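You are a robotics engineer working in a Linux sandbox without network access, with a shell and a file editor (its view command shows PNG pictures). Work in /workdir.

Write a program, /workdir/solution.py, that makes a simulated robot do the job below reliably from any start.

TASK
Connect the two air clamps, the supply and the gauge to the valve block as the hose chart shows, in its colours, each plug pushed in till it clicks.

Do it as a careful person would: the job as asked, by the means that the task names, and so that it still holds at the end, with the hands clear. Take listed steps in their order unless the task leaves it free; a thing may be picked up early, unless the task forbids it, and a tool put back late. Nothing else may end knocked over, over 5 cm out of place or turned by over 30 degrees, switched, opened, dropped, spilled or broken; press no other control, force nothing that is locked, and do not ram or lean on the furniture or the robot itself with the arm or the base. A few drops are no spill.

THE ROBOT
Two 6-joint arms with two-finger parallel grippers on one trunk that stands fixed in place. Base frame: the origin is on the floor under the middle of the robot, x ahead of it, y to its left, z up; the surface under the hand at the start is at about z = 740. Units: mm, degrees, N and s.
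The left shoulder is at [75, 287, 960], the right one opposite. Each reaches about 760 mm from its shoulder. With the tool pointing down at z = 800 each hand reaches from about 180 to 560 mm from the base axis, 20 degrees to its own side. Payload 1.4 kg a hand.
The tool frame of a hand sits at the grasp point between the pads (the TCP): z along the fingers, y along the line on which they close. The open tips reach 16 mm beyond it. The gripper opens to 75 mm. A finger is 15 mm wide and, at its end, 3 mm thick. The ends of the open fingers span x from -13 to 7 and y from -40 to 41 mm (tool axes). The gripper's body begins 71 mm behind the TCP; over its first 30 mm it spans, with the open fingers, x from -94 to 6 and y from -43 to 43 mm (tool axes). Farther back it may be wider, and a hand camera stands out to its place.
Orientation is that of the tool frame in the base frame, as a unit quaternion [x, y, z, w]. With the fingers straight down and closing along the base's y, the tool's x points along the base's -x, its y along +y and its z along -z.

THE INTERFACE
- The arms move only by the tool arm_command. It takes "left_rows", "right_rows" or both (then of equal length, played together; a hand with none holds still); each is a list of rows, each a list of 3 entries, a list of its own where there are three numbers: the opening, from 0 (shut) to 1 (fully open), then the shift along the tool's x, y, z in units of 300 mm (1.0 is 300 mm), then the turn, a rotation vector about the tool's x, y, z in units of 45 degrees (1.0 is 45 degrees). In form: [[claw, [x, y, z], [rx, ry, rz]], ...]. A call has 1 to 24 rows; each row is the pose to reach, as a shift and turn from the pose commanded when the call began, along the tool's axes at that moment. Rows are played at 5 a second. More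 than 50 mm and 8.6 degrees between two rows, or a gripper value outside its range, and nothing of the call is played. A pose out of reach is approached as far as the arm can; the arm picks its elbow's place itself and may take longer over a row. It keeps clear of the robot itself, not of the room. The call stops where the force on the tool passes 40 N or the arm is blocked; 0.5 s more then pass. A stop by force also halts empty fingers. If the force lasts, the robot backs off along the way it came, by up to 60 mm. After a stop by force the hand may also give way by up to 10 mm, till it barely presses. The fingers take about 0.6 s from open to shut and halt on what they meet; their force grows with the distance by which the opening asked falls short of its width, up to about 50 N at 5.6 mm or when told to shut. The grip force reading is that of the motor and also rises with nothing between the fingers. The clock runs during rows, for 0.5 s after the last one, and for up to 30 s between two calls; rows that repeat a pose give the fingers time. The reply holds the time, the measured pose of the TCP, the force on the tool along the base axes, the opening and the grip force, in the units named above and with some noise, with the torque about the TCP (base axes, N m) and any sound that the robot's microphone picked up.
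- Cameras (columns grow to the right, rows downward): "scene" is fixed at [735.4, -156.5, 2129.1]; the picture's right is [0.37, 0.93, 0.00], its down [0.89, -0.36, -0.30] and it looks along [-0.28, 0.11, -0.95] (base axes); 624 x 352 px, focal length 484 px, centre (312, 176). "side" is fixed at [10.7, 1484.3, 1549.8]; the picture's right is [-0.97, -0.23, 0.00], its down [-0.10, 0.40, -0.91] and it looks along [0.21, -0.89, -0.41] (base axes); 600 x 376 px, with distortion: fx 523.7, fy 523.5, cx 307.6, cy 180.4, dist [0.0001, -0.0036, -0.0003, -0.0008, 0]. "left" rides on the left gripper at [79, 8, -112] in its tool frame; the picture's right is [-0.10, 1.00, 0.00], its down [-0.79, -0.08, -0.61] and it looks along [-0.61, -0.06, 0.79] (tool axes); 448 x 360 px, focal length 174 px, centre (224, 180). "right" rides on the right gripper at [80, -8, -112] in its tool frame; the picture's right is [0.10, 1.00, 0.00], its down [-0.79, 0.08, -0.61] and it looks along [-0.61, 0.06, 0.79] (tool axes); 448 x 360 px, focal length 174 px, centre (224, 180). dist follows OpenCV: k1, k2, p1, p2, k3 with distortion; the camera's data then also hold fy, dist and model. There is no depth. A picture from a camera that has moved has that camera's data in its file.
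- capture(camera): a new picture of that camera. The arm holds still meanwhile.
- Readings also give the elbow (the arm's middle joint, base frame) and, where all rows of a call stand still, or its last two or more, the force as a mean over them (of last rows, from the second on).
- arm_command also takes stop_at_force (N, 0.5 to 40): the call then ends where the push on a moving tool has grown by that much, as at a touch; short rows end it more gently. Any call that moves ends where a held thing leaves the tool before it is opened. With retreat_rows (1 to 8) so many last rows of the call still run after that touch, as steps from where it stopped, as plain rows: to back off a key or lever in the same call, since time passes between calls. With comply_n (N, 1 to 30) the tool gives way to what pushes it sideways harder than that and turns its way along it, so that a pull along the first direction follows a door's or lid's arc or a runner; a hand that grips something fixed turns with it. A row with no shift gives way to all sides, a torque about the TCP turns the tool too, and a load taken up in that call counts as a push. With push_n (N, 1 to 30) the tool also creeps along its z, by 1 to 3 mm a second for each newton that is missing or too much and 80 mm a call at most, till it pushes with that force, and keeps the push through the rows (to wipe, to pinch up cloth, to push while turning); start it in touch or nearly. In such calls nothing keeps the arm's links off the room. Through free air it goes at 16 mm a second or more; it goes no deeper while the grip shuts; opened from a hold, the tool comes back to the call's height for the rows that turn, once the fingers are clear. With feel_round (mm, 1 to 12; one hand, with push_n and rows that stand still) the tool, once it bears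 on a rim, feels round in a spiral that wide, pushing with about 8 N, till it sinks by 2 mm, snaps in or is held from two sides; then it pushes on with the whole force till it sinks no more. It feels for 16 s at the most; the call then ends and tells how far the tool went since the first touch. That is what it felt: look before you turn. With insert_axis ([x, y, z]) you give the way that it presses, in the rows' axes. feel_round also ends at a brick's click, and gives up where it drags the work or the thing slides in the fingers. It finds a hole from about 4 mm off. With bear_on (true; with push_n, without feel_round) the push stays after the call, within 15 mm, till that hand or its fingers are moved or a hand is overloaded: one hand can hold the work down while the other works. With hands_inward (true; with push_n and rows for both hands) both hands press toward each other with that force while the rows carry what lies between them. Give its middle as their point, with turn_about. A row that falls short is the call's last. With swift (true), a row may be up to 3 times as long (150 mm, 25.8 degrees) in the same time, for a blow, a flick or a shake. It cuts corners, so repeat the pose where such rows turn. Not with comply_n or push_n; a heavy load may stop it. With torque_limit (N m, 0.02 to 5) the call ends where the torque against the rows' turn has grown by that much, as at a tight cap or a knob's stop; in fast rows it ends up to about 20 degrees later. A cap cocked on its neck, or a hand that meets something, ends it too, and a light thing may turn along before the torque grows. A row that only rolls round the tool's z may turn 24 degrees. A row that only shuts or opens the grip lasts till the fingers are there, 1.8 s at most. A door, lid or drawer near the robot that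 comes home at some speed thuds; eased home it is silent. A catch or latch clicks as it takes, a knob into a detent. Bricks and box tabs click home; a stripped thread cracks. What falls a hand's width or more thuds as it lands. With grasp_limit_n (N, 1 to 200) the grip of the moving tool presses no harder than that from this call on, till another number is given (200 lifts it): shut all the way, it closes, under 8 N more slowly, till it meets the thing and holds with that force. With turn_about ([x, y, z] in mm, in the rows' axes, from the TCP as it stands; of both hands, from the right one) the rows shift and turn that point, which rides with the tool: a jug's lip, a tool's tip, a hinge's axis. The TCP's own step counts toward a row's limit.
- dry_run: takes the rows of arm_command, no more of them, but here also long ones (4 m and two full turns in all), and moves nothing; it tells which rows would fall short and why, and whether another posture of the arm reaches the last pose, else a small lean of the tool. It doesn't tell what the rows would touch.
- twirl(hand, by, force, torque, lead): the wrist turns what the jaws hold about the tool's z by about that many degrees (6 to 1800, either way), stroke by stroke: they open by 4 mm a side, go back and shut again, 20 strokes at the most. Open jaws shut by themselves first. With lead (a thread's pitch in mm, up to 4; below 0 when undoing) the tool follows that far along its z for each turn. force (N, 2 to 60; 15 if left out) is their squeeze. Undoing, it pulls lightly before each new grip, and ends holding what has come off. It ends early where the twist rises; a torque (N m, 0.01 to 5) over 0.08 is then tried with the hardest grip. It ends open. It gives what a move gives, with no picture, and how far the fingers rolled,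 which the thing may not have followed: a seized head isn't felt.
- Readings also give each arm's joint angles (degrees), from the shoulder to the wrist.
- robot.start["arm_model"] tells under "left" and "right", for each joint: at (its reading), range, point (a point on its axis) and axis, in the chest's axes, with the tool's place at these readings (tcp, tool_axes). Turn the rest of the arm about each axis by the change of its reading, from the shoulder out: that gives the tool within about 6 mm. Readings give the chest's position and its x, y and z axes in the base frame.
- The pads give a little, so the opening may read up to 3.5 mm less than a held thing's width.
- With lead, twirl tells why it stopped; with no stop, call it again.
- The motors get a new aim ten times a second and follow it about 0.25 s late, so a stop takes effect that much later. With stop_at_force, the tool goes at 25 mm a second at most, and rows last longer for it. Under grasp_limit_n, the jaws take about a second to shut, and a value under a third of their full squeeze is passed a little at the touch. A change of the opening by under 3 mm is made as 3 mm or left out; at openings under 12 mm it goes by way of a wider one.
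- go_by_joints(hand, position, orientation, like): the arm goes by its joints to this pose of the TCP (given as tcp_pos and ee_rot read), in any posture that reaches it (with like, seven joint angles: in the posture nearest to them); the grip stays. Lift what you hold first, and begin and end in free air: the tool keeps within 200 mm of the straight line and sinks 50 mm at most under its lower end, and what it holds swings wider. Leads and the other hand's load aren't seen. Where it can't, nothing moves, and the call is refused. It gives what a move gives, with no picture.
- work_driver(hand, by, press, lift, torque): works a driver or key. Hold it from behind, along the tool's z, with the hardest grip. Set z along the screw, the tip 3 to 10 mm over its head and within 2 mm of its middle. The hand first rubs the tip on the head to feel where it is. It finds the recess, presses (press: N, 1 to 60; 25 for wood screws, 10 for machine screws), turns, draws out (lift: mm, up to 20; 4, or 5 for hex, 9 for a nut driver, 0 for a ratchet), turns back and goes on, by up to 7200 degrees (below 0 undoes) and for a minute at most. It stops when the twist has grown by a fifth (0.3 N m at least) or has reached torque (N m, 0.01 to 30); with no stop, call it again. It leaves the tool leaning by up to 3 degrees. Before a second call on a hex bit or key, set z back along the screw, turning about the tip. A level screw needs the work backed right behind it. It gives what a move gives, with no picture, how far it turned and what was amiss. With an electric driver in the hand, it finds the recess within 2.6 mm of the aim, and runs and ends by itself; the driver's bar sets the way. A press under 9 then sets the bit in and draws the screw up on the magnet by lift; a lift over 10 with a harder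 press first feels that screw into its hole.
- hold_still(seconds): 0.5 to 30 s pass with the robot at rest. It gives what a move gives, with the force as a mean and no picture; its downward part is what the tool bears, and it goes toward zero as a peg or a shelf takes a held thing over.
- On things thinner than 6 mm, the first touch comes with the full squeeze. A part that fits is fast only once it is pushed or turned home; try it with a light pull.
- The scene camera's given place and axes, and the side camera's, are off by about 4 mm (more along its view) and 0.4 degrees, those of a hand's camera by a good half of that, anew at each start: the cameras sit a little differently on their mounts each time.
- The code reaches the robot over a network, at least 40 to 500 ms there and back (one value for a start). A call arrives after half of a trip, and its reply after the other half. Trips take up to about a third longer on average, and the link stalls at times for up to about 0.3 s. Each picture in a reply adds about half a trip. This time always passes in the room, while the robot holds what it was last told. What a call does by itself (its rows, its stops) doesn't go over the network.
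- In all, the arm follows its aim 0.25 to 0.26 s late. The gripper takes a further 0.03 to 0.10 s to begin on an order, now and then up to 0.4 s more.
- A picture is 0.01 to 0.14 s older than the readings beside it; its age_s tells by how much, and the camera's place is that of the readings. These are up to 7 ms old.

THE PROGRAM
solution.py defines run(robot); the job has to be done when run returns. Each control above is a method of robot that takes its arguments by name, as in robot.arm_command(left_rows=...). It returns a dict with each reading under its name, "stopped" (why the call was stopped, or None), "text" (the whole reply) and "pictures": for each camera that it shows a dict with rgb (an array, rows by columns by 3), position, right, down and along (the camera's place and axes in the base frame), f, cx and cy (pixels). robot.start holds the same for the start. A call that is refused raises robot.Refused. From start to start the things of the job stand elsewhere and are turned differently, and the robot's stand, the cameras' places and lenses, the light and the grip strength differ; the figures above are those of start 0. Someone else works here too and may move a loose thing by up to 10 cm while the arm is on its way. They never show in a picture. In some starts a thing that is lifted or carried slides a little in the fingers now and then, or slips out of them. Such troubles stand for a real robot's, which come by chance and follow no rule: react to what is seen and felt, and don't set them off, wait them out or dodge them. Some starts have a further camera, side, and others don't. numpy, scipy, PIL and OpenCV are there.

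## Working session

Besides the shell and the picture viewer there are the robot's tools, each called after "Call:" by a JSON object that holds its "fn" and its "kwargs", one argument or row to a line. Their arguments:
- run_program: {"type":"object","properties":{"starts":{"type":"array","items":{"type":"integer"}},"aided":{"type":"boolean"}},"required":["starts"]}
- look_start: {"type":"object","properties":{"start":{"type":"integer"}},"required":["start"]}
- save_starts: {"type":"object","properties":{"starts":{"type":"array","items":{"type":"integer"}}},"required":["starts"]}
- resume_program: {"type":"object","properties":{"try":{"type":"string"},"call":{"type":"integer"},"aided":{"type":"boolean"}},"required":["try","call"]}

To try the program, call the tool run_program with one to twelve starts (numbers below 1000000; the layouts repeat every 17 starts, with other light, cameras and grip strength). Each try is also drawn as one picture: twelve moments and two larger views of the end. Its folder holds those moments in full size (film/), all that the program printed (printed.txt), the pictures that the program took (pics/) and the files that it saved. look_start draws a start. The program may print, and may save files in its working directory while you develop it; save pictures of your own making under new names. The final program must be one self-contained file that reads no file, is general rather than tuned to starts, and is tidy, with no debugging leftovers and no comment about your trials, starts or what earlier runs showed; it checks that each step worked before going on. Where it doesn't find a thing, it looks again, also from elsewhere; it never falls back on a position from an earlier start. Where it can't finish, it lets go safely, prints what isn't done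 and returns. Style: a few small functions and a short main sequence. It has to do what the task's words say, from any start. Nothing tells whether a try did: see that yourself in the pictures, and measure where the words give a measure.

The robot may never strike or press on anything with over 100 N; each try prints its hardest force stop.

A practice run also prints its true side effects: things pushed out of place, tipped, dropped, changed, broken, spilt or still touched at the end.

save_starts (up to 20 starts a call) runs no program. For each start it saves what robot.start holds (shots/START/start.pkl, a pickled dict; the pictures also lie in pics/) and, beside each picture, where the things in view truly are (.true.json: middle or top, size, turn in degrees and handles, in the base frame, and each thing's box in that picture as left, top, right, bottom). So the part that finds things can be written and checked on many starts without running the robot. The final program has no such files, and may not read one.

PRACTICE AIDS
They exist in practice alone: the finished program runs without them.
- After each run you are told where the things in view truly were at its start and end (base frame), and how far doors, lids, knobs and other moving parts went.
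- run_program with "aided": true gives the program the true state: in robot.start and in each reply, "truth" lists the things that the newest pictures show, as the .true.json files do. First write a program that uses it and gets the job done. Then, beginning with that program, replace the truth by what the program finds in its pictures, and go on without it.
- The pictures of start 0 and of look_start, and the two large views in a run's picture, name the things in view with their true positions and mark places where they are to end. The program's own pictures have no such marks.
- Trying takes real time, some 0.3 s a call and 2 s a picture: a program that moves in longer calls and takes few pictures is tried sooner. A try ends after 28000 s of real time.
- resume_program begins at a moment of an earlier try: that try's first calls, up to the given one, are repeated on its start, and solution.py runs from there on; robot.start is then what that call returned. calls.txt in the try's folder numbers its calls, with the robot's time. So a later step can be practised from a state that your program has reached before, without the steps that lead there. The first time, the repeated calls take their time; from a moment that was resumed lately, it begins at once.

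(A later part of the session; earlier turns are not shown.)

```bash
cd /workdir && wc -l src/*.py && cat src/core.py
```

```text
  316 src/core.py
   97 src/dbg.py
   22 src/e1.py
   19 src/e10.py
   42 src/e11.py
   15 src/e2.py
   40 src/e3.py
   20 src/e4.py
   31 src/e5.py
   20 src/e6.py
   19 src/e7.py
   22 src/e8.py
   25 src/e9.py
  351 src/job.py
  214 src/plan.py
  200 src/plug.py
    4 src/r1.py
 1457 total
import functools
import itertools
import re
from dataclasses import dataclass, replace

import cv2
import numpy as np
from scipy import ndimage as ndi
from scipy.optimize import least_squares
from scipy.spatial.transform import Rotation as Rot

TABLE_Z, PORT_Z = 740.0, 785.3
PORT_Y = np.array([346, 242, 198, 110, 66, 22, -22, -66, -110, -198, -242, -346.0])
PORTS = np.array([[0, y, PORT_Z] for y in PORT_Y])
PORT_NAMES = ["SUPPLY OUT", "A HOLD", "A FREE", *(f"valve {k}" for k in range(1, 7)), "B HOLD", "B FREE", "GAUGE IN"]
CHART = [("red", 2, 4), ("blue", 1, 5), ("yellow", 0, 3), ("red", 6, 10), ("blue", 7, 9), ("white", 8, 11)]
NOSE, SLEEVE, SLEEVE_R, FERRULE, FERRULE_R, HOSE_R, HOSE_LENGTH = 28.0, 14.0, 7.5, 24.0, 4.75, 3.0, 375.0
COLOUR = {port: colour for colour, *ports in CHART for port in ports}
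OTHER_END = {port: sum(ports) - port for _, *ports in CHART for port in ports}
SPAN = np.array([PORT_Y[OTHER_END[port]] - y for port, y in enumerate(PORT_Y)])
STAGES = [{10}, {1, 5}, {2, 4}, {0, 3}, {6}, {7, 9}, {8, 11}]
STAGE = {port: k for k, ports in enumerate(STAGES) for port in ports}
TILT, WRIST_BEND, REST_Z = 30.0, 79.0, TABLE_Z + SLEEVE_R
OPEN_GAP, LIGHT_GAP, SHUT_GAP = 26.0, 14.0, 2.0
GRIP = np.array([-14, 0, 10.0])
ROUNDS, STEPS = 3, 16
AHEAD, LEFT, UP = np.eye(3)
norm = np.linalg.norm


def turn(vector):
    return Rot.from_rotvec(vector, degrees=True).as_matrix()


def turn_of(matrix):
    return Rot.from_matrix(matrix).as_rotvec(degrees=True)


def grid(*axes):
    return np.stack(np.meshgrid(*axes, indexing="ij"), -1).reshape(-1, len(axes))


def tool_axes(yaw, tilt):
    """Fingers down, leaning forward by tilt, heading yaw."""
    return turn([0, 0, yaw]) @ turn([0, 180 - tilt, 0])


class View:
    """A colour-balanced picture and the pose of its camera."""

    def __init__(self, picture):
        rgb = picture["rgb"].astype(np.float32)
        total = rgb.sum(2) + 1
        grey = (np.ptp(rgb, axis=2) < 0.12 * total) & (total > 90) & (total < 600)
        self.rgb = rgb / (3 * np.median(rgb[grey] / total[grey, None], axis=0))
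        self.place = np.array(picture["position"], float)
        self.axes = np.array([picture["right"], picture["down"], picture["along"]], float).T
        self.f = picture["f"]
        self.centre = np.array([picture["cx"], picture["cy"]]) - 0.5

    def project(self, points):
        local = (np.asarray(points) - self.place) @ self.axes
        return local[..., :2] / np.maximum(local[..., 2:], 1) * self.f + self.centre

    def at_height(self, pixels, z):
        flat = (np.asarray(pixels, float) - self.centre) / self.f
        rays = flat @ self.axes[:, :2].T + self.axes[:, 2]
        return self.place + rays * (z - self.place[2]) / np.minimum(rays[..., 2:], -0.01)


def find_bores(view):
    """Pixel centres of dark spots that are ringed by brass."""
    r, g, b = cv2.GaussianBlur(view.rgb, (0, 0), 0.6).transpose(2, 0, 1)
    brass = np.clip(np.minimum(r - b, 3 * (g - b)) * (r > 0.98 * g) / (r + 15), 0, 0.55)

    def around(image, radius):
        image = cv2.GaussianBlur(image, (0, 0), radius / 6)
        shifts = [np.float32([[1, 0, radius * np.cos(a)], [0, 1, radius * np.sin(a)]])
                  for a in np.arange(12) * np.pi / 6]
        return np.sort([cv2.warpAffine(image, s, image.shape[::-1]) for s in shifts], axis=0)

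    radii = (3, 3.8, 4.8, 6, 7.5, 9.5)
    scores = np.array([around(brass, k)[1] * np.clip(
        1 - cv2.GaussianBlur(r, (0, 0), k / 5) / (around(r, k)[2] + 1), 0, 1) for k in radii])
    best, bores = scores.max(0), []
    for v, u in zip(*np.nonzero((best == ndi.maximum_filter(best, 9)) & (best > 0.07))):
        radius = radii[scores[:, v, u].argmax()]
        k = int(1.2 * radius) + 1
        if min(u, v) < k or u + k >= r.shape[1] or v + k >= r.shape[0]:
            continue
        vs, us = np.mgrid[v - k:v + k + 1, u - k:u + k + 1]
        patch, centre = view.rgb[vs, us, 0], np.array([u, v], float)
        for _ in range(4):
            d = np.hypot(us - centre[0], vs - centre[1]) / radius
            ring, dark = np.median(patch[abs(d - 1) < 0.2]), patch[d < 0.5].min()
            weight = np.clip(0.8 * ring + 0.2 * dark - patch, 0, 0.6 * abs(ring - dark))
            weight = weight * np.clip((0.8 - d) * radius + 0.5, 0, 1) + 1e-6
            centre = np.array([(weight * us).sum(), (weight * vs).sum()]) / weight.sum()
        bores.append(centre)
    return np.array(bores).reshape(-1, 2)


def match_row(bores):
    """Pairs (port, pixel) if the bores show the row's spacing unmistakably."""
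    bores = bores[np.argsort(-bores[:, 0])]
    found = set()
    for picks in itertools.combinations(range(len(bores)), 3):
        if min(np.diff(picks)) < 2 or picks[2] - picks[0] < len(bores) - 4:
            continue
        (u0, v0), _, (u2, v2) = bores[list(picks)]
        us = bores[list(picks), 0]
        for ports in itertools.combinations(range(len(PORT_Y)), 3):
            y = PORT_Y[list(ports)]
            a, b, c = np.linalg.lstsq(np.c_[y, np.ones(3), -us * y], us, rcond=None)[0]
            u = (a * PORT_Y + b) / (c * PORT_Y + 1)
            gaps = norm(np.c_[u, v0 + (u - u0) * (v2 - v0) / (u2 - u0)][:, None] - bores, axis=2)
            if abs(c) < 1.5e-3:
                found.add(tuple((k, gaps[k].argmin()) for k in np.nonzero(gaps.min(1) < 1.2)[0]))
    ranked = sorted(found, key=len, reverse=True)
    if not ranked or len(ranked[0]) < 7:
        return []
    if any(len(k) >= len(ranked[0]) and not set(k) & set(ranked[0]) for k in ranked):
        return []
    return [(port, bores[i]) for port, i in ranked[0]]


class Row:
    """Kalman estimate of the row of ports (x, y, yaw) and of the errors in both arms' readings.

    An arm's errors are six joint offsets, a shift of the tool, and a slack that changes as it moves.
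    """

    ARM_SIGMA = np.array([0.7, 1.2, 1.5, 3, 1.2, 2.5, 5, 4, 5, 1.3, 1.3, 1.3, 0.3, 0.6, 0.3])

    def __init__(self):
        self.state = np.r_[500.0, np.zeros(32)]
        self.cov = np.diag(np.r_[200, 200, 6, self.ARM_SIGMA, self.ARM_SIGMA] ** 2)
        self.filled = set()

    def forget_slack(self, own, travel):
        keep, slack = np.exp(-travel / 150), np.arange(own.stop - 6, own.stop)
        self.state[slack] *= keep
        self.cov[slack] *= keep
        self.cov[:, slack] *= keep
        self.cov[slack, slack] += (1 - keep ** 2) * self.ARM_SIGMA[-6:] ** 2

    def update(self, predict, pairs):
        """Takes in the pairs (port, pixel) that agree with predict(state) and returns their ports."""
        whiten = np.linalg.inv(np.linalg.cholesky(self.cov))
        while pairs:
            ports, pixels = [k for k, _ in pairs], np.array([pixel for _, pixel in pairs])
            fit = least_squares(lambda x: np.r_[whiten @ (x - self.state), (predict(x)[ports] - pixels).ravel() / 0.25],
                                self.state, method="lm")
            miss = norm(fit.fun[len(fit.x):].reshape(-1, 2), axis=1)
            if miss.max() < 2.5 and norm(fit.fun[:len(fit.x)]) < 6:
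                self.state, self.cov = fit.x, np.linalg.inv(fit.jac.T @ fit.jac)
                return ports
            del pairs[miss.argmax()]
        return []


class Arm:
    """One soft-jointed arm. Its poses are true ones in the row's frame, unless they are called read."""

    STIFFNESS = np.array([80, 80, 80, 10, 10, 10.0])
    FRICTION, BACKLASH = np.array([0.4, 1.3, 1.0]), 0.35
    WIDE, NARROW = np.array([[0.72, 1.8, 1.45, 1.35, 1.3, 1.0], [0.2, 0.85, 0.6, 0.6, 0.5, 0.4]])

    def __init__(self, robot, side, row):
        self.robot, self.side, self.row, self.reply = robot, side, row, robot.start
        self.sign, self.own = (1, slice(3, 18)) if side == "left" else (-1, slice(18, 33))
        model = robot.start["arm_model"][side]
        self.used = np.any(model["axis"], axis=1)
        self.joints = [np.array(model[key])[self.used] for key in ("axis", "point", "at")]
        self.tool = np.array(model["tcp"]), np.array(model["tool_axes"]).T
        self.gap, self.oriented, self.clicked, self.sides = OPEN_GAP, False, False, np.zeros(3)
        self.take(robot.start)
        self.aim = self.looked = self.reading

    def take(self, reply):
        self.reply, self.angles = reply, np.array(reply[f"{self.side}_joint angles"])[self.used]
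        self.reading = np.array(reply[f"{self.side}_tcp_pos"]), Rot.from_quat(reply[f"{self.side}_ee_rot"]).as_matrix()
        self.width = reply[f"{self.side}_finger_gap"]
        self.jacobian = self.chain(self.angles)[2]

    def chain(self, angles):
        """Read tool place, tool axes and Jacobian (per degree) at these joint angles."""
        R, t, lines = np.eye(3), np.zeros(3), []
        for axis, point, at, angle in zip(*self.joints, angles):
            axis, point = R @ axis, R @ point + t
            step = turn(axis * (angle - at))
            R, t = step @ R, step @ (t - point) + point
            lines.append((axis, point))
        tcp = R @ self.tool[0] + t
        jacobian = np.array([np.r_[np.radians(np.cross(axis, tcp - point)), axis] for axis, point in lines]).T
        return tcp + self.reply["chest position"], R @ self.tool[1], jacobian

    def correction(self, state):
        """The shift and the turn that take the read pose of the tool to the true one."""
        (p, R), own, back = self.reading, state[self.own], turn(-state[2] * UP)
        error = self.jacobian @ own[:6] + np.r_[R @ own[6:9], 0, 0, 0] + own[9:]
        return back @ (p + error[:3] - np.r_[state[:2], 0]), back @ turn(error[3:]), back

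    def pose(self):
        p, twist, _ = self.correction(self.row.state)
        return p, twist @ self.reading[1]

    def as_read(self, p, R):
        here, twist, back = self.correction(self.row.state)
        return self.reading[0] + (p - here) @ back, twist.T @ R

    def rows(self, poses):
        p, R = self.aim
        return {f"{self.side}_rows": [[self.gap / 75, list(R.T @ (q - p) / 300), list(turn_of(R.T @ S) / 45)] for q, S in poses]}

    def reaches(self, *poses):
        return not re.search(r"row \d+:", self.robot.dry_run(**self.rows([self.as_read(*pose) for pose in poses]))["text"])

    def look(self):
        """Takes a picture, refines the estimate by the bores in it and corrects its pose."""
        return self.register(self.robot.capture(camera=self.side)["pictures"][self.side])

    def register(self, picture):
        view, row, (tcp, R) = View(picture), self.row, self.reading
        place, axes = view.place, view.axes
        row.forget_slack(self.own, 20 + norm(tcp - self.looked[0]) + 3 * norm(turn_of(R @ self.looked[1].T)))
        self.looked = tcp, R

        def predict(state):
            p, twist, _ = self.correction(state)
            view.place, view.axes = p + twist @ (place - tcp), twist @ axes
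            return view.project(PORTS)

        bores, pairs = find_bores(view), []
        if not self.oriented:
            pairs = match_row(bores)
        elif len(bores):
            gaps = norm(predict(row.state)[:, None] - bores, axis=2)
            depth = (PORTS - view.place) @ view.axes[:, 2]
            pairs = [(k, bores[gaps[k].argmin()]) for k in range(len(gaps))
                     if depth[k] > 50 and gaps[k].min() * depth[k] / view.f < (4 if k in row.filled else 14)]
        view.ports = row.update(predict, pairs)
        row.filled -= set(view.ports)
        self.oriented |= len(view.ports) > 5
        predict(row.state)
        view.tool, view.gap = self.pose(), self.width
        return view

    def play(self, poses, stride=42):
        """Plays read poses in as many rows and calls as it takes. Tells whether it got through."""
        steps, (p0, R0) = [], self.aim
        for p, R in poses:
            twist = turn_of(R @ R0.T)
            n = int(1 + max(norm(p - p0) / stride, norm(twist) / 8.4))
            steps += [(p0 + (p - p0) * k / n, turn(twist * k / n) @ R0) for k in range(1, n + 1)]
            p0, R0 = p, R
        for part in np.array_split(np.arange(len(steps)), (len(steps) + 23) // 24):
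            self.take(self.robot.arm_command(**self.rows(steps[part[0]:part[-1] + 1])))
            halted = self.reply["stopped"] or "out of reach" in self.reply["text"]
            self.aim = self.reading if halted else steps[part[-1]]
            self.clicked |= bool(re.search(r"heard:.*(snap|click)", self.reply["text"]))
            if halted:
                return False
        return True

    def move(self, *poses, stride=42):
        """Goes through the poses and comes to rest."""
        return self.play([self.as_read(*pose) for pose in poses + poses[-1:]], stride)

    def bent(self, pose, offset):
        """A read pose near the present one, with the joints turned on by these offsets."""
        (p, R), (tcp, axes, _), (q, S, _) = pose, self.chain(self.angles), self.chain(self.angles + offset)
        return p + q - tcp, S @ axes.T @ R

    def strain(self, places, R, offsets, forces=0.0):
        """Plays one row for each place. On top, the joints are told these offsets and, for the held plug to push
        ahead with these forces, as much more as they bend under them."""
        J, ahead = self.jacobian, turn(self.row.state[2] * UP)[:, 0]
        give = np.degrees(np.degrees(J[:3].T @ ahead) + J[3:].T @ np.cross(-GRIP, ahead)) / self.STIFFNESS / 1000
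        offsets = offsets + np.multiply.outer(forces, give)
        return self.play([self.bent(self.as_read(place, R), offset) for place, offset in zip(places, offsets)], 49)

    def creep(self, tip, goal):
        """Brings a point of the tool to a near goal by the three big joints, allowing for their friction and backlash."""
        (p, R), J = self.pose(), self.jacobian[:, :3]
        levers = J[:3] + np.radians(np.cross(J[3:].T, self.reading[1] @ tip)).T
        steps = np.linalg.solve(levers, turn(self.row.state[2] * UP) @ (goal - p - R @ tip))
        sides = np.where(abs(steps) > [0.12, 0.3, 0.3], np.sign(steps), self.sides)
        idle = self.BACKLASH * (sides - self.sides) * [0.5, 0, 0]
        offsets = self.FRICTION * (sides - self.sides) + idle + np.outer([0.25, 0.5, 0.75, 1, 1], steps * (steps * sides > 0))
        self.row.state[self.own][9:12] -= J[:3] @ idle
        self.sides = sides
        self.play([self.bent(self.aim, np.r_[offset, 0, 0, 0]) for offset in offsets], 49)

    def dither(self, count, swings):
        """Joint offsets that swing to and fro to loosen the friction (1 is wide, 0 narrow) and hardly move the tool aside."""
        signs, rows = grid([1], *[[1, -1]] * 5), np.arange(count)
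        signs = signs[norm(signs * self.WIDE @ self.jacobian[1:3].T, axis=1).argmin()]
        sides = (-1) ** (rows // 2) * (rows < count - 1)
        return sides[:, None] * signs * (self.NARROW + np.multiply.outer(swings, self.WIDE - self.NARROW))

    def glide(self, places, counts, R, swings=(0.8, 0.3)):
        """Goes from place to place in so many rows each with a dying wobble, so that friction holds no joint back."""
        path = np.concatenate([np.linspace(p, q, n + 1)[1:] for p, q, n in zip(places, places[1:], counts)])
        self.strain(path, R, self.dither(len(path), np.interp(np.arange(len(path)) // 2, [0, (len(path) - 3) / 2], swings)))

    def wobble(self, p, R):
        """Settles at a pose. Later moves count from where the tool has come to rest, which makes up for the arm's sag."""
        self.glide([p, p], [19], R, (1, 0))
        self.sides = np.zeros(3)
        if norm(self.aim[0] - self.reading[0]) < 22:
            self.aim = self.reading

    def grip(self, gap):
        self.gap = gap
        self.play([self.aim] * 2)
```

```bash
cd /workdir && cat src/plug.py
```

```text
@dataclass(eq=False)
class Plug:
    """A plug's colour, the middle of its sleeve, and its axes (x towards the nose)."""

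    colour: str
    centre: np.ndarray
    axes: np.ndarray
    score: float = 1.0
    port: int = None
    mate: "Plug" = None

    def at(self, along, aside=0.0, up=0.0):
        return self.centre + np.stack(np.broadcast_arrays(along, aside, up), -1) @ self.axes.T

    @property
    def yaw(self):
        return np.degrees(np.arctan2(self.axes[1, 0], self.axes[0, 0]))

    @property
    def dip(self):
        return -np.degrees(np.arcsin(self.axes[2, 0]))

    @property
    def lowest(self):
        """How high its lowest point is over the table."""
        return self.at([NOSE - 1, SLEEVE, -SLEEVE], 0, [-4, -SLEEVE_R, -SLEEVE_R])[:, 2].min() - TABLE_Z

    @property
    def raised(self):
        return self.lowest > 15


def sample(image, pixels):
    return ndi.map_coordinates(image, np.moveaxis(pixels[..., ::-1], -1, 0), order=1)


@functools.lru_cache(16)
def tint(view, colour):
    """How strongly each pixel shows a hose colour."""
    rgb = cv2.GaussianBlur(view.rgb, (0, 0), 0.5)
    r, g, b = rgb.transpose(2, 0, 1)
    if colour == "white":
        size = int(28 * view.f / max(view.place[2] - TABLE_Z, 120))
        return ndi.white_tophat(rgb.min(2), size)
    return {"red": r - g - abs(g - b), "blue": b - (r + g) / 2, "yellow": np.minimum(r, g) - b}[colour]


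@functools.lru_cache(16)
def cover(view, colour):
    """The share of each pixel that a hose or sleeve of this colour covers."""
    image = tint(view, colour)
    floor = 0.55 * np.median(view.rgb[:150]) * (2 if colour in ("white", "yellow") else 1)
    return np.clip(image / np.maximum(0.8 * ndi.maximum_filter(image, 7), floor), 0, 1)


def in_sight(view, points):
    """Which points are in the picture and not behind the fingers."""
    (tcp, R), pixels = view.tool, view.project(points)
    eye, ends = (view.place - tcp) @ R, (points - tcp) @ R
    _, y, z = np.moveaxis(eye + (ends - eye) * (eye[0] / np.maximum(eye[0] - ends[..., :1], 1)), -1, 0)
    aside = abs(y) - view.gap / 2
    covered = (z < -45) | (z < 18) & (aside > -2) & (aside < 4 + 0.5 * (16 - z))
    return ~covered & (abs(pixels - view.centre) < view.centre - 1).all(-1)


def find_plugs(view, colour, spots, dip=0.0):
    """Plugs that dip so at any of the spots: a thick sleeve, then a steel ferrule, then the hose."""
    image, steel = cover(view, colour), colour != "white"
    disc = grid([-3, 3], [-3, 3], [2])
    spots = spots[sample(image, view.project(spots[:, None] + disc)).min(1) > 0.55]
    headings = turn(np.outer(np.arange(-105, 106, 7.5), UP)) @ turn(dip * LEFT)
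    along = headings[:, :, 0]
    aside = np.cross(along, (view.place - spots)[:, None])
    aside /= norm(aside, axis=2, keepdims=True)
    frames = np.stack([along + 0 * aside, aside, np.cross(aside, along)], 2)

    def seen(*axes):
        return sample(image, view.project(spots[:, None, None] + grid(*axes) @ frames)).mean(2)

    scores = (seen([-11, -6, 0, 6, 11], [-5, 0, 5], [6]) ** 2 * np.minimum(1, 0.2 + seen([-30, -36, -42], [0], [3]))
              * (1 - 0.6 * seen([-9, 0, 9], [-11, 11], [0])) * (1 - 0.6 * seen([-22, -28], [-7.5, 7.5], [0]))
              * (1 - 0.7 * seen([24, 34], [-6, 6], [2])) * (1 - 0.5 * seen([38], [0], [2]))
              * (1 - steel * seen([-21, -18], [-2, 2], [4.5])))
    plugs = []
    for k in np.argsort(-scores.max(1)):
        if scores[k].max() > 0.22 and all(norm(spots[k] - plug.centre) > 13 for plug in plugs):
            plugs.append(Plug(colour, spots[k], headings[scores[k].argmax()], scores[k].max()))
    return plugs


def outline(eye, collar):
    """Points, tangents and inner points of the coloured outline, in the plug's own axes."""
    x = np.array([1.0, 0, 0])
    angles = np.arange(28) * np.pi / 14
    ring = np.c_[0 * angles, np.cos(angles), np.sin(angles)]
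    parts = []
    for end in (-1, 1):
        points = end * SLEEVE * x + SLEEVE_R * ring
        facing = ((eye - points) * ring).sum(1) > 0
        keep = facing != (end * eye[0] > SLEEVE)
        parts.append((points[keep], np.cross(x, ring)[keep], 0 * points[keep]))
    middle, reach = np.arctan2(eye[2], eye[1]), np.hypot(eye[1], eye[2])
    for radius, places in ((SLEEVE_R, np.linspace(-12, 12, 9)), (HOSE_R, np.linspace(-40, -31, 4))):
        for sign in (-1, 1):
            angle = middle + sign * np.arccos(min(1, radius / reach))
            inner = np.outer(places, x)
            parts.append((inner + radius * np.array([0, np.cos(angle), np.sin(angle)]), 0 * inner + x, inner))
    points, tangents, inner = map(np.concatenate, zip(*parts))
    rays = points[:, None] + np.linspace(0.01, 0.4, 40)[:, None] * (eye - points)[:, None]
    along, off = rays[..., 0], norm(rays[..., 1:], axis=2)
    hidden = ((along < -SLEEVE) & (along > -FERRULE - 10) & (off < FERRULE_R + 0.5)).any(1) & (points[:, 0] > -FERRULE)
    parts = [(points[~hidden], tangents[~hidden], inner[~hidden])]
    if collar and eye[0] < -3 * FERRULE:
        near = ring[ring @ eye > 0.6 * reach]
        parts.append((FERRULE_R * near - SLEEVE * x, np.cross(x, near), SLEEVE_R * near - SLEEVE * x))
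    return tuple(map(np.concatenate, zip(*parts)))


def find_edges(view, plug, slip, span):
    """The plug's outline points and, up to span pixels from where they show, the edges, their normals and weights."""
    points, tangents, inner = outline((view.place - plug.centre) @ plug.axes, plug.colour != "white")
    pixels, ahead, inside = (view.project(plug.at(*q.T)) + slip for q in (points, points + tangents, inner))
    normals = (ahead - pixels)[:, ::-1] * [1, -1]
    normals *= (np.sign(((inside - pixels) * normals).sum(1)) / (norm(normals, axis=1) + 1e-9))[:, None]
    image, offsets = tint(view, plug.colour), np.arange(-span, span + 0.05, 0.1)
    line = pixels[:, None] + offsets[:, None] * normals[:, None]
    rise = sample(image, line + 0.7 * normals[:, None]) - sample(image, line - 0.7 * normals[:, None])
    best, strength = (rise * np.exp(-0.4 * (offsets / span) ** 2)).argmax(1), rise.max(1)
    weight = np.clip(strength / (0.5 * max(np.percentile(strength, 70), 0.04 * np.ptp(image)) + 3), 0, 1)
    return points, line[np.arange(len(line)), best], normals, weight


def fit_plug(views, guess, sigma, spans=(5, 3, 2, 1.5), start=0.0, grounded=False):
    """Refines a plug on its outline (sigma: along, aside, up, dip, yaw); the score is the share of it seen.

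    Blur may swell the outline, and views after the first may be off by a few pixels.
    A grounded plug is taken to touch the table, within sigma.
    """
    state = np.r_[start, np.zeros(3 + 2 * len(views))]

    def posed(state):
        plug = Plug(guess.colour, guess.at(*state[:3]), guess.axes @ turn([0, *state[3:5]]))
        return plug, np.r_[0, 0, state[6:]].reshape(-1, 2)

    def misses(state):
        plug, slips = posed(state)
        return np.concatenate([((view.project(plug.centre + points @ plug.axes.T) + slip - edges) * normals).sum(1)
                               for view, slip, (points, edges, normals, _) in zip(views, slips, found)]) + state[5]

    def residual(state):
        miss, prior = misses(state) / (0.25 * span), state[:6] / np.r_[sigma, 0.3]
        if grounded:
            prior[2] = posed(state)[0].lowest / sigma[2]
        return np.r_[prior, state[6:] / 1.2, weights * np.sign(miss) * np.sqrt(np.log1p(miss ** 2))]

    for span in spans:
        plug, slips = posed(state)
        found = [find_edges(view, plug, slip, span) for view, slip in zip(views, slips)]
        weights = np.concatenate([weight for *_, weight in found])
        state = least_squares(residual, state, method="lm", xtol=1e-3, ftol=1e-3).x
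    plug = posed(state)[0]
    plug.score = np.mean((abs(misses(state)) < 0.7) & (weights > 0.5))
    return plug


def trace_half(view, image, plug, steps=31, beam=300):
    """The likeliest ways from a plug to the middle of its hose, best first: paths, last headings and costs."""
    starts, bends = grid(np.arange(-4, 4.1, 1), np.arange(-12, 12.1, 4)), np.arange(-20, 20.1, 4)
    paths, yaws = plug.at(-FERRULE, starts[:, :1]), plug.yaw + 180 + starts[:, 1]
    costs, last = ((starts / [4, 12]) ** 2).sum(1), np.zeros(len(starts))
    stride, rise = HOSE_LENGTH / 2 / steps, paths[0, 0, 2] - TABLE_Z - HOSE_R
    for k in range(1, steps + 1):
        old, new = np.divmod(np.arange(len(paths) * len(bends)), len(bends))
        costs = costs[old] + (bends[new] / 30) ** 2 + ((bends[new] - last[old]) / 16) ** 2
        yaws, last = yaws[old] + bends[new], bends[new]
        points = paths[old, -1] + stride * np.c_[np.cos(np.radians(yaws)), np.sin(np.radians(yaws)), 0 * yaws]
        points[:, 2] = TABLE_Z + HOSE_R + rise * np.exp(-(k * stride / 165) ** 2)
        costs += np.where(in_sight(view, points), 1 - sample(image, view.project(points)), 0.25)
        order = np.argsort(costs)
        cells = np.round(np.c_[points[order, :2] / 2, yaws[order] / 8]) @ [1e6, 1e3, 1]
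        keep = order[np.sort(np.unique(cells, return_index=True)[1])[:beam]]
        paths = np.concatenate([paths[old[keep]], points[keep, None]], 1)
        yaws, last, costs = yaws[keep], last[keep], costs[keep]
    return paths, np.radians(yaws), costs


def link_costs(view, plugs):
    """For each two plugs of one colour, how badly a hose of the known length between them fits the picture."""
    image, halves, links = cover(view, plugs[0].colour), [], np.zeros((len(plugs), len(plugs)))
    for plug in plugs:
        paths, yaws, costs = trace_half(view, image, plug)
        halves.append((view.at_height(view.project(paths[:, -1]), TABLE_Z + HOSE_R) @ [1, 1j, 0], yaws, costs))
    for i, j in itertools.combinations(range(len(plugs)), 2):
        (p, a, cost_p), (q, b, cost_q) = halves[i], halves[j]
        gap = (q - p[:, None]) * np.exp(-1j * a)[:, None]
        misfit = (gap.real / 7) ** 2 + (gap.imag / 4) ** 2 + (1 + np.cos(b - a[:, None])) / 0.04
        links[i, j] = links[j, i] = min(40, (cost_p[:, None] + cost_q + misfit).min())
    return links
```

```bash
cd /workdir && cat src/plan.py
```

```text
def seated(port):
    return Plug(COLOUR[port], PORTS[port] - SLEEVE * AHEAD, np.eye(3), port=port)


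def behind(view, plug, others):
    """Whether one of the others shows in the view where this plug does."""
    return any(norm(view.at_height(view.project(other.centre), plug.centre[2]) - plug.centre) < 14 for other in others)


def sightings(views, view, colour, fitted):
    """What may be a loose plug in one view, checked in the others: flat, propped up by its hose, or on top of hoses."""
    for z, dip in [(REST_Z, 0), (REST_Z + 6, 24), (PORT_Z - 2, 0)]:
        spots = grid(np.arange(-330, 30, 2.5), np.arange(-650, 650, 2.5), [z])
        for guess in find_plugs(view, colour, spots[in_sight(view, spots)], dip):
            if behind(view, guess, fitted):
                continue
            others = [other for other in views if other is not view and in_sight(other, guess.at([-25, 0, 14], 0, 4)).all()]
            sigma = np.array([10, 10, 10, 10, 8] if guess.raised else [4, 4, 1.5, 10, 8])
            plug = fit_plug([view, *others], guess, sigma, (6, 4, 3, 2, 1.5)[not guess.raised:], grounded=not guess.raised)
            if guess.raised:
                sound = plug.raised and plug.score > 0.7 and plug.centre[0] < -25 and others and guess.score > 0.4
            else:
                sound = plug.score > 0.55 and plug.dip > -10 and plug.at(-60)[0] < 10
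            if sound:
                plug.score *= guess.score ** 0.5
                yield view, plug


def loose_plugs(views, colour, filled):
    """The plugs of one colour that are not fitted, the surest first."""
    fitted, plugs = [seated(port) for port in filled if COLOUR[port] == colour], []
    seen = [sighting for view in views for sighting in sightings(views, view, colour, fitted)]
    doubts = [norm(view.place - np.r_[plug.centre[:2], TABLE_Z]) / plug.score ** 4 for view, plug in seen]
    for view, plug in (seen[k] for k in np.argsort(doubts)):
        bodies = np.reshape([other.at(np.arange(-28, 15, 4)) for other in plugs + fitted], (-1, 3))
        if not behind(view, plug, plugs) and all(norm(bodies - plug.centre, axis=1) > 12):
            plugs.append(plug)
    return sorted(plugs, key=lambda plug: -plug.score)


def pair_up(view, ends, complete):
    """The pairs of ends that clearly belong to one hose each."""
    links = link_costs(view, ends) - (28 if complete else 16)
    pairs = [pair for pair in itertools.combinations(range(len(ends)), 2) if links[pair] < 0]
    choices = [(), *zip(pairs), *(two for two in itertools.combinations(pairs, 2) if not set(two[0]) & set(two[1]))]
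    costs = np.array([sum(links[pair] for pair in choice) for choice in choices])
    likely = [set(choice) for choice, cost in zip(choices, costs) if cost < costs.min() + 4]
    return [(ends[i], ends[j]) for i, j in set.intersection(*likely)]


def assign_ports(views, colour, filled):
    """The loose plugs of one colour; those whose hose can be followed get their mate and their port."""
    routes = [ports for c, *ports in CHART if c == colour and not filled.issuperset(ports)]
    ends = [seated(port) for route in routes for port in route if port in filled]
    loose = loose_plugs(views, colour, filled)[:2 * len(routes) + 1 - len(ends)] if routes else []
    ends += loose
    if len(routes) == 1 and len(ends) == 2 and loose:
        hoses = [ends]
    else:
        hoses = pair_up(views[0], ends, len(ends) >= 2 * len(routes)) if loose else []
    fresh = [route for route in routes if filled.isdisjoint(route)]
    middle = np.mean([plug.centre[1] for plug in loose]) if len(loose) > 2 else 0
    for one, other in hoses:
        one.mate, other.mate = other, one
        if one.port is not None and other.port is None:
            other.port = OTHER_END[one.port]
        elif one.port is None and fresh:
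            on_left = one.centre[1] + other.centre[1] > 2 * middle
            swap = (other.centre - one.centre) @ (one.axes[:, 1] + other.axes[:, 1]) > 0
            one.port, other.port = fresh.pop(0 if on_left else -1)[::-1 if swap else 1]
    return loose


def stiff_parts(ports):
    """Points along the plugs fitted at these ports."""
    return np.reshape([seated(port).at(np.arange(-28, 15, 7)) for port in ports], (-1, 3))


def hanging(port):
    """Where the first half of a hose will hang that is fitted at this port and at its other end."""
    across, angles = SPAN[port] / 2, np.linspace(0, np.pi / 2, 30)
    deep = np.sqrt(2 * (HOSE_LENGTH / np.pi) ** 2 - across ** 2)
    return seated(port).at(-FERRULE - deep * np.sin(angles), across * (1 - np.cos(angles)), -12 * angles ** 2)


def laid(plug, x, y, mate_y):
    """The plug at this place on the table, turned outwards the more the wider its hose is spread."""
    yaw = np.sign(y - mate_y) * np.clip(abs(y - mate_y) / 2 - 55, 0, 50)
    return replace(plug, centre=np.array([x, y, REST_Z]), axes=turn(yaw * UP))


def spread(plug):
    """How far a plug lies from the port of its mate, towards its own."""
    return (PORT_Y[OTHER_END[plug.port]] - plug.centre[1]) * np.sign(SPAN[plug.port])


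def dragged(plug):
    """Roughly where a plug will lie once its mate is fitted: a narrow hose springs open, a wide one is drawn along."""
    spreads, x, mate_y = [100, 115, 160, 245, 280], max(plug.centre[0], -125), PORT_Y[OTHER_END[plug.port]]
    x = np.interp(spread(plug), spreads, [-35, x, x, x, -100])
    apart = np.interp(spread(plug), spreads, [105, 155, 160, 240, 190])
    return laid(plug, x, mate_y - np.sign(SPAN[plug.port]) * apart, mate_y)


def off_plug(plug, points, shifts):
    """The points' places along and beside a plug that is shifted so, and where its slanting fingers pass their heights."""
    local = (points - plug.centre - shifts[..., None, :]) @ turn(plug.yaw * UP)
    return local[..., 0], abs(local[..., 1]), -8 - np.tan(np.radians(TILT)) * (points[:, 2] - plug.centre[2])


def cramp(plug, points, room, shifts=np.zeros(3)):
    """How much the points (0 to 1) are in the way of fingers that take this plug and need so much room to each side."""
    along, beside, fingers = off_plug(plug, points, shifts)
    return (np.clip((22 - abs(along - fingers)) / 10, 0, 1) * np.clip((room - beside) / 12, 0, 1)).max(-1, initial=0)


def trapped(plug, port):
    """Whether a plug lies within the loop of the hose at that port, and would have to wind round it to get out."""
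    here, home = (np.array([plug.centre[1], PORT_Y[plug.port]]) - PORT_Y[port]) / SPAN[port]
    return 0 < here < 1 and not 0 < home < 1


def burden(plug, above, shifts=np.zeros(3)):
    """How badly a plug is buried under what is above: points of fitted plugs, points of raised hoses, new loops."""
    if plug.raised:
        return np.zeros(shifts.shape[:-1])
    stiff, hoses, loops = above
    caught = plug.port is not None and any(trapped(plug, port) for port in loops)
    return cramp(plug, stiff, 44, shifts) + cramp(plug, hoses, 32, shifts) + 1.5 * caught


def second_burden(plug, above):
    """How badly a plug will be buried, or pushed forward under the ports, if its mate is fitted first."""
    later = burden(dragged(plug), above, np.outer([-14, 0, 14], LEFT)).mean()
    return later + 0.4 * burden(plug, above) + np.clip((145 - spread(plug)) / 60, 0, 3)


class Scene:
    """What one survey shows: the loose plugs and the raised hoses of the fitted ones."""

    def __init__(self, views, filled, missed):
        self.views, self.filled, self.missed = views, filled, missed
        colours = sorted(set(COLOUR.values()))
        self.covers = [np.max([cover(view, colour) for colour in colours], axis=0) for view in views]
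        self.plugs = [plug for colour in colours for plug in assign_ports(views, colour, filled)]
        halves = [trace_half(views[0], cover(views[0], COLOUR[port]), seated(port), beam=100)[0][0] for port in filled]
        self.hoses = np.concatenate([stiff_parts(filled), *halves])

    def above(self, ports=frozenset()):
        """The fitted plugs, the raised hoses and the new loops once these ports are filled as well."""
        filled = self.filled | ports
        return (stiff_parts(filled), np.concatenate([self.hoses, *map(hanging, ports)]),
                [port for port in ports if OTHER_END[port] in filled])

    def effort(self, plug, along=0):
        """How hard it is to take a plug so far along its axis: what hangs above, what lies beside it, earlier misses."""
        misses = sum(norm(spot - plug.at(along)) < 12 for spot in self.missed)
        if plug.raised:
            return 0.7 * misses
        feet = plug.at(*grid(np.arange(-14, 7, 3) + along, [-16, -14, -12, 12, 14, 16], [-3]).T)
        slants = [abs((view.place - plug.centre) @ plug.axes[:, 1]) / (view.place[2] - TABLE_Z)
                  + norm(view.place - plug.centre) / 500 - 3 * in_sight(view, feet).mean() for view in self.views]
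        k = np.argmin(slants)
        beside = np.mean(sample(self.covers[k], self.views[k].project(feet)) > 0.5)
        pinned = (norm(self.hoses - plug.at(along - 8), axis=1) < 18).any()
        return burden(plug, self.above(), along * plug.axes[:, 0]) + beside + 1.5 * pinned + 0.7 * misses

    def trouble(self, plug, above):
        """How hard it will be to fit a plug's hose, begun at the better end, under what is above."""
        if plug.port is None or plug.mate.port in self.filled:
            return burden(plug, above)
        return min(burden(one, above) + second_burden(other, above) for one, other in ((plug, plug.mate), (plug.mate, plug))
                   if STAGE[one.port] <= STAGE[other.port])

    def harm(self, plug, coming):
        """By how much filling these ports adds to a plug's trouble."""
        return self.trouble(plug, self.above(coming)) - self.trouble(plug, self.above())

    def cost(self, plug):
        """How hard it is to fit this plug next, and its mate afterwards."""
        return self.effort(plug) + (0 if plug.mate.port in self.filled else second_burden(plug.mate, self.above()))

    def way_out(self, plug, along=0):
        """The shift that takes fingers and plug from under the raised hoses and the ports, best towards its own port."""
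        shifts = grid(np.arange(-75, 46, 5), np.arange(-48, 49, 3), [0])
        ahead, beside, fingers = off_plug(plug, self.hoses, shifts)
        fingers = fingers + along
        room = np.minimum(np.hypot(np.maximum(abs(ahead - fingers) - 9, 0), np.maximum(beside - 5, 0)) - 17,
                          np.hypot(ahead - np.clip(ahead, fingers, NOSE), beside) - 16).min(1, initial=0)
        homeward = 0 if plug.port is None else np.sign(PORT_Y[plug.port] - plug.centre[1])
        return shifts[np.argmin(norm(shifts, axis=1) - 0.3 * homeward * shifts[:, 1] - 4 * room
                                + 4 * np.maximum(plug.at(NOSE)[0] + shifts[:, 0] + 30, 0))]

    def moves(self, plug, coming):
        """Places to lay a plug down before the coming ports are filled, each with what that gains, the best first."""
        own, start = 0 if plug.port is None else SPAN[plug.port], plug.centre[1]
        sooner = coming.union(*STAGES[:STAGE.get(plug.port, 0)])
        above = self.above(sooner - self.filled - {plug.port, OTHER_END.get(plug.port)})
        others = np.reshape([other.at(np.arange(-25, 30, 10)) for other in self.plugs if other is not plug], (-1, 3))
        trouble, moves = self.trouble(plug, above), []
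        for x, y in grid([-110, -80], start + np.r_[-150:-23:6, 24:151:6]):
            spot = laid(plug, x, y, plug.mate.centre[1] if own else y)
            along, beside, _ = off_plug(spot, others, np.zeros(3))
            cost = (self.trouble(spot, above) + cramp(spot, self.hoses, 36) + abs(y - start) / 600 + (x < -100) / 10
                    + 2 * (np.clip((34 - beside) / 10, 0, 1) * (abs(along) < 38)).max(initial=0)
                    + 0.45 * sum(min(y, start) < PORT_Y[port] < max(y, start) for port in self.filled))
            if own:
                apart = (plug.mate.centre[1] - y) * np.sign(own)
                cost += abs(apart - np.clip(apart, 150 if plug.mate.port in self.filled else 60, 215)) / 30
                cost += max(-np.sign(PORT_Y[plug.port]) * y, 0) / 150
            moves.append((trouble - cost, spot))
        return sorted(moves, key=lambda move: -move[0])
```

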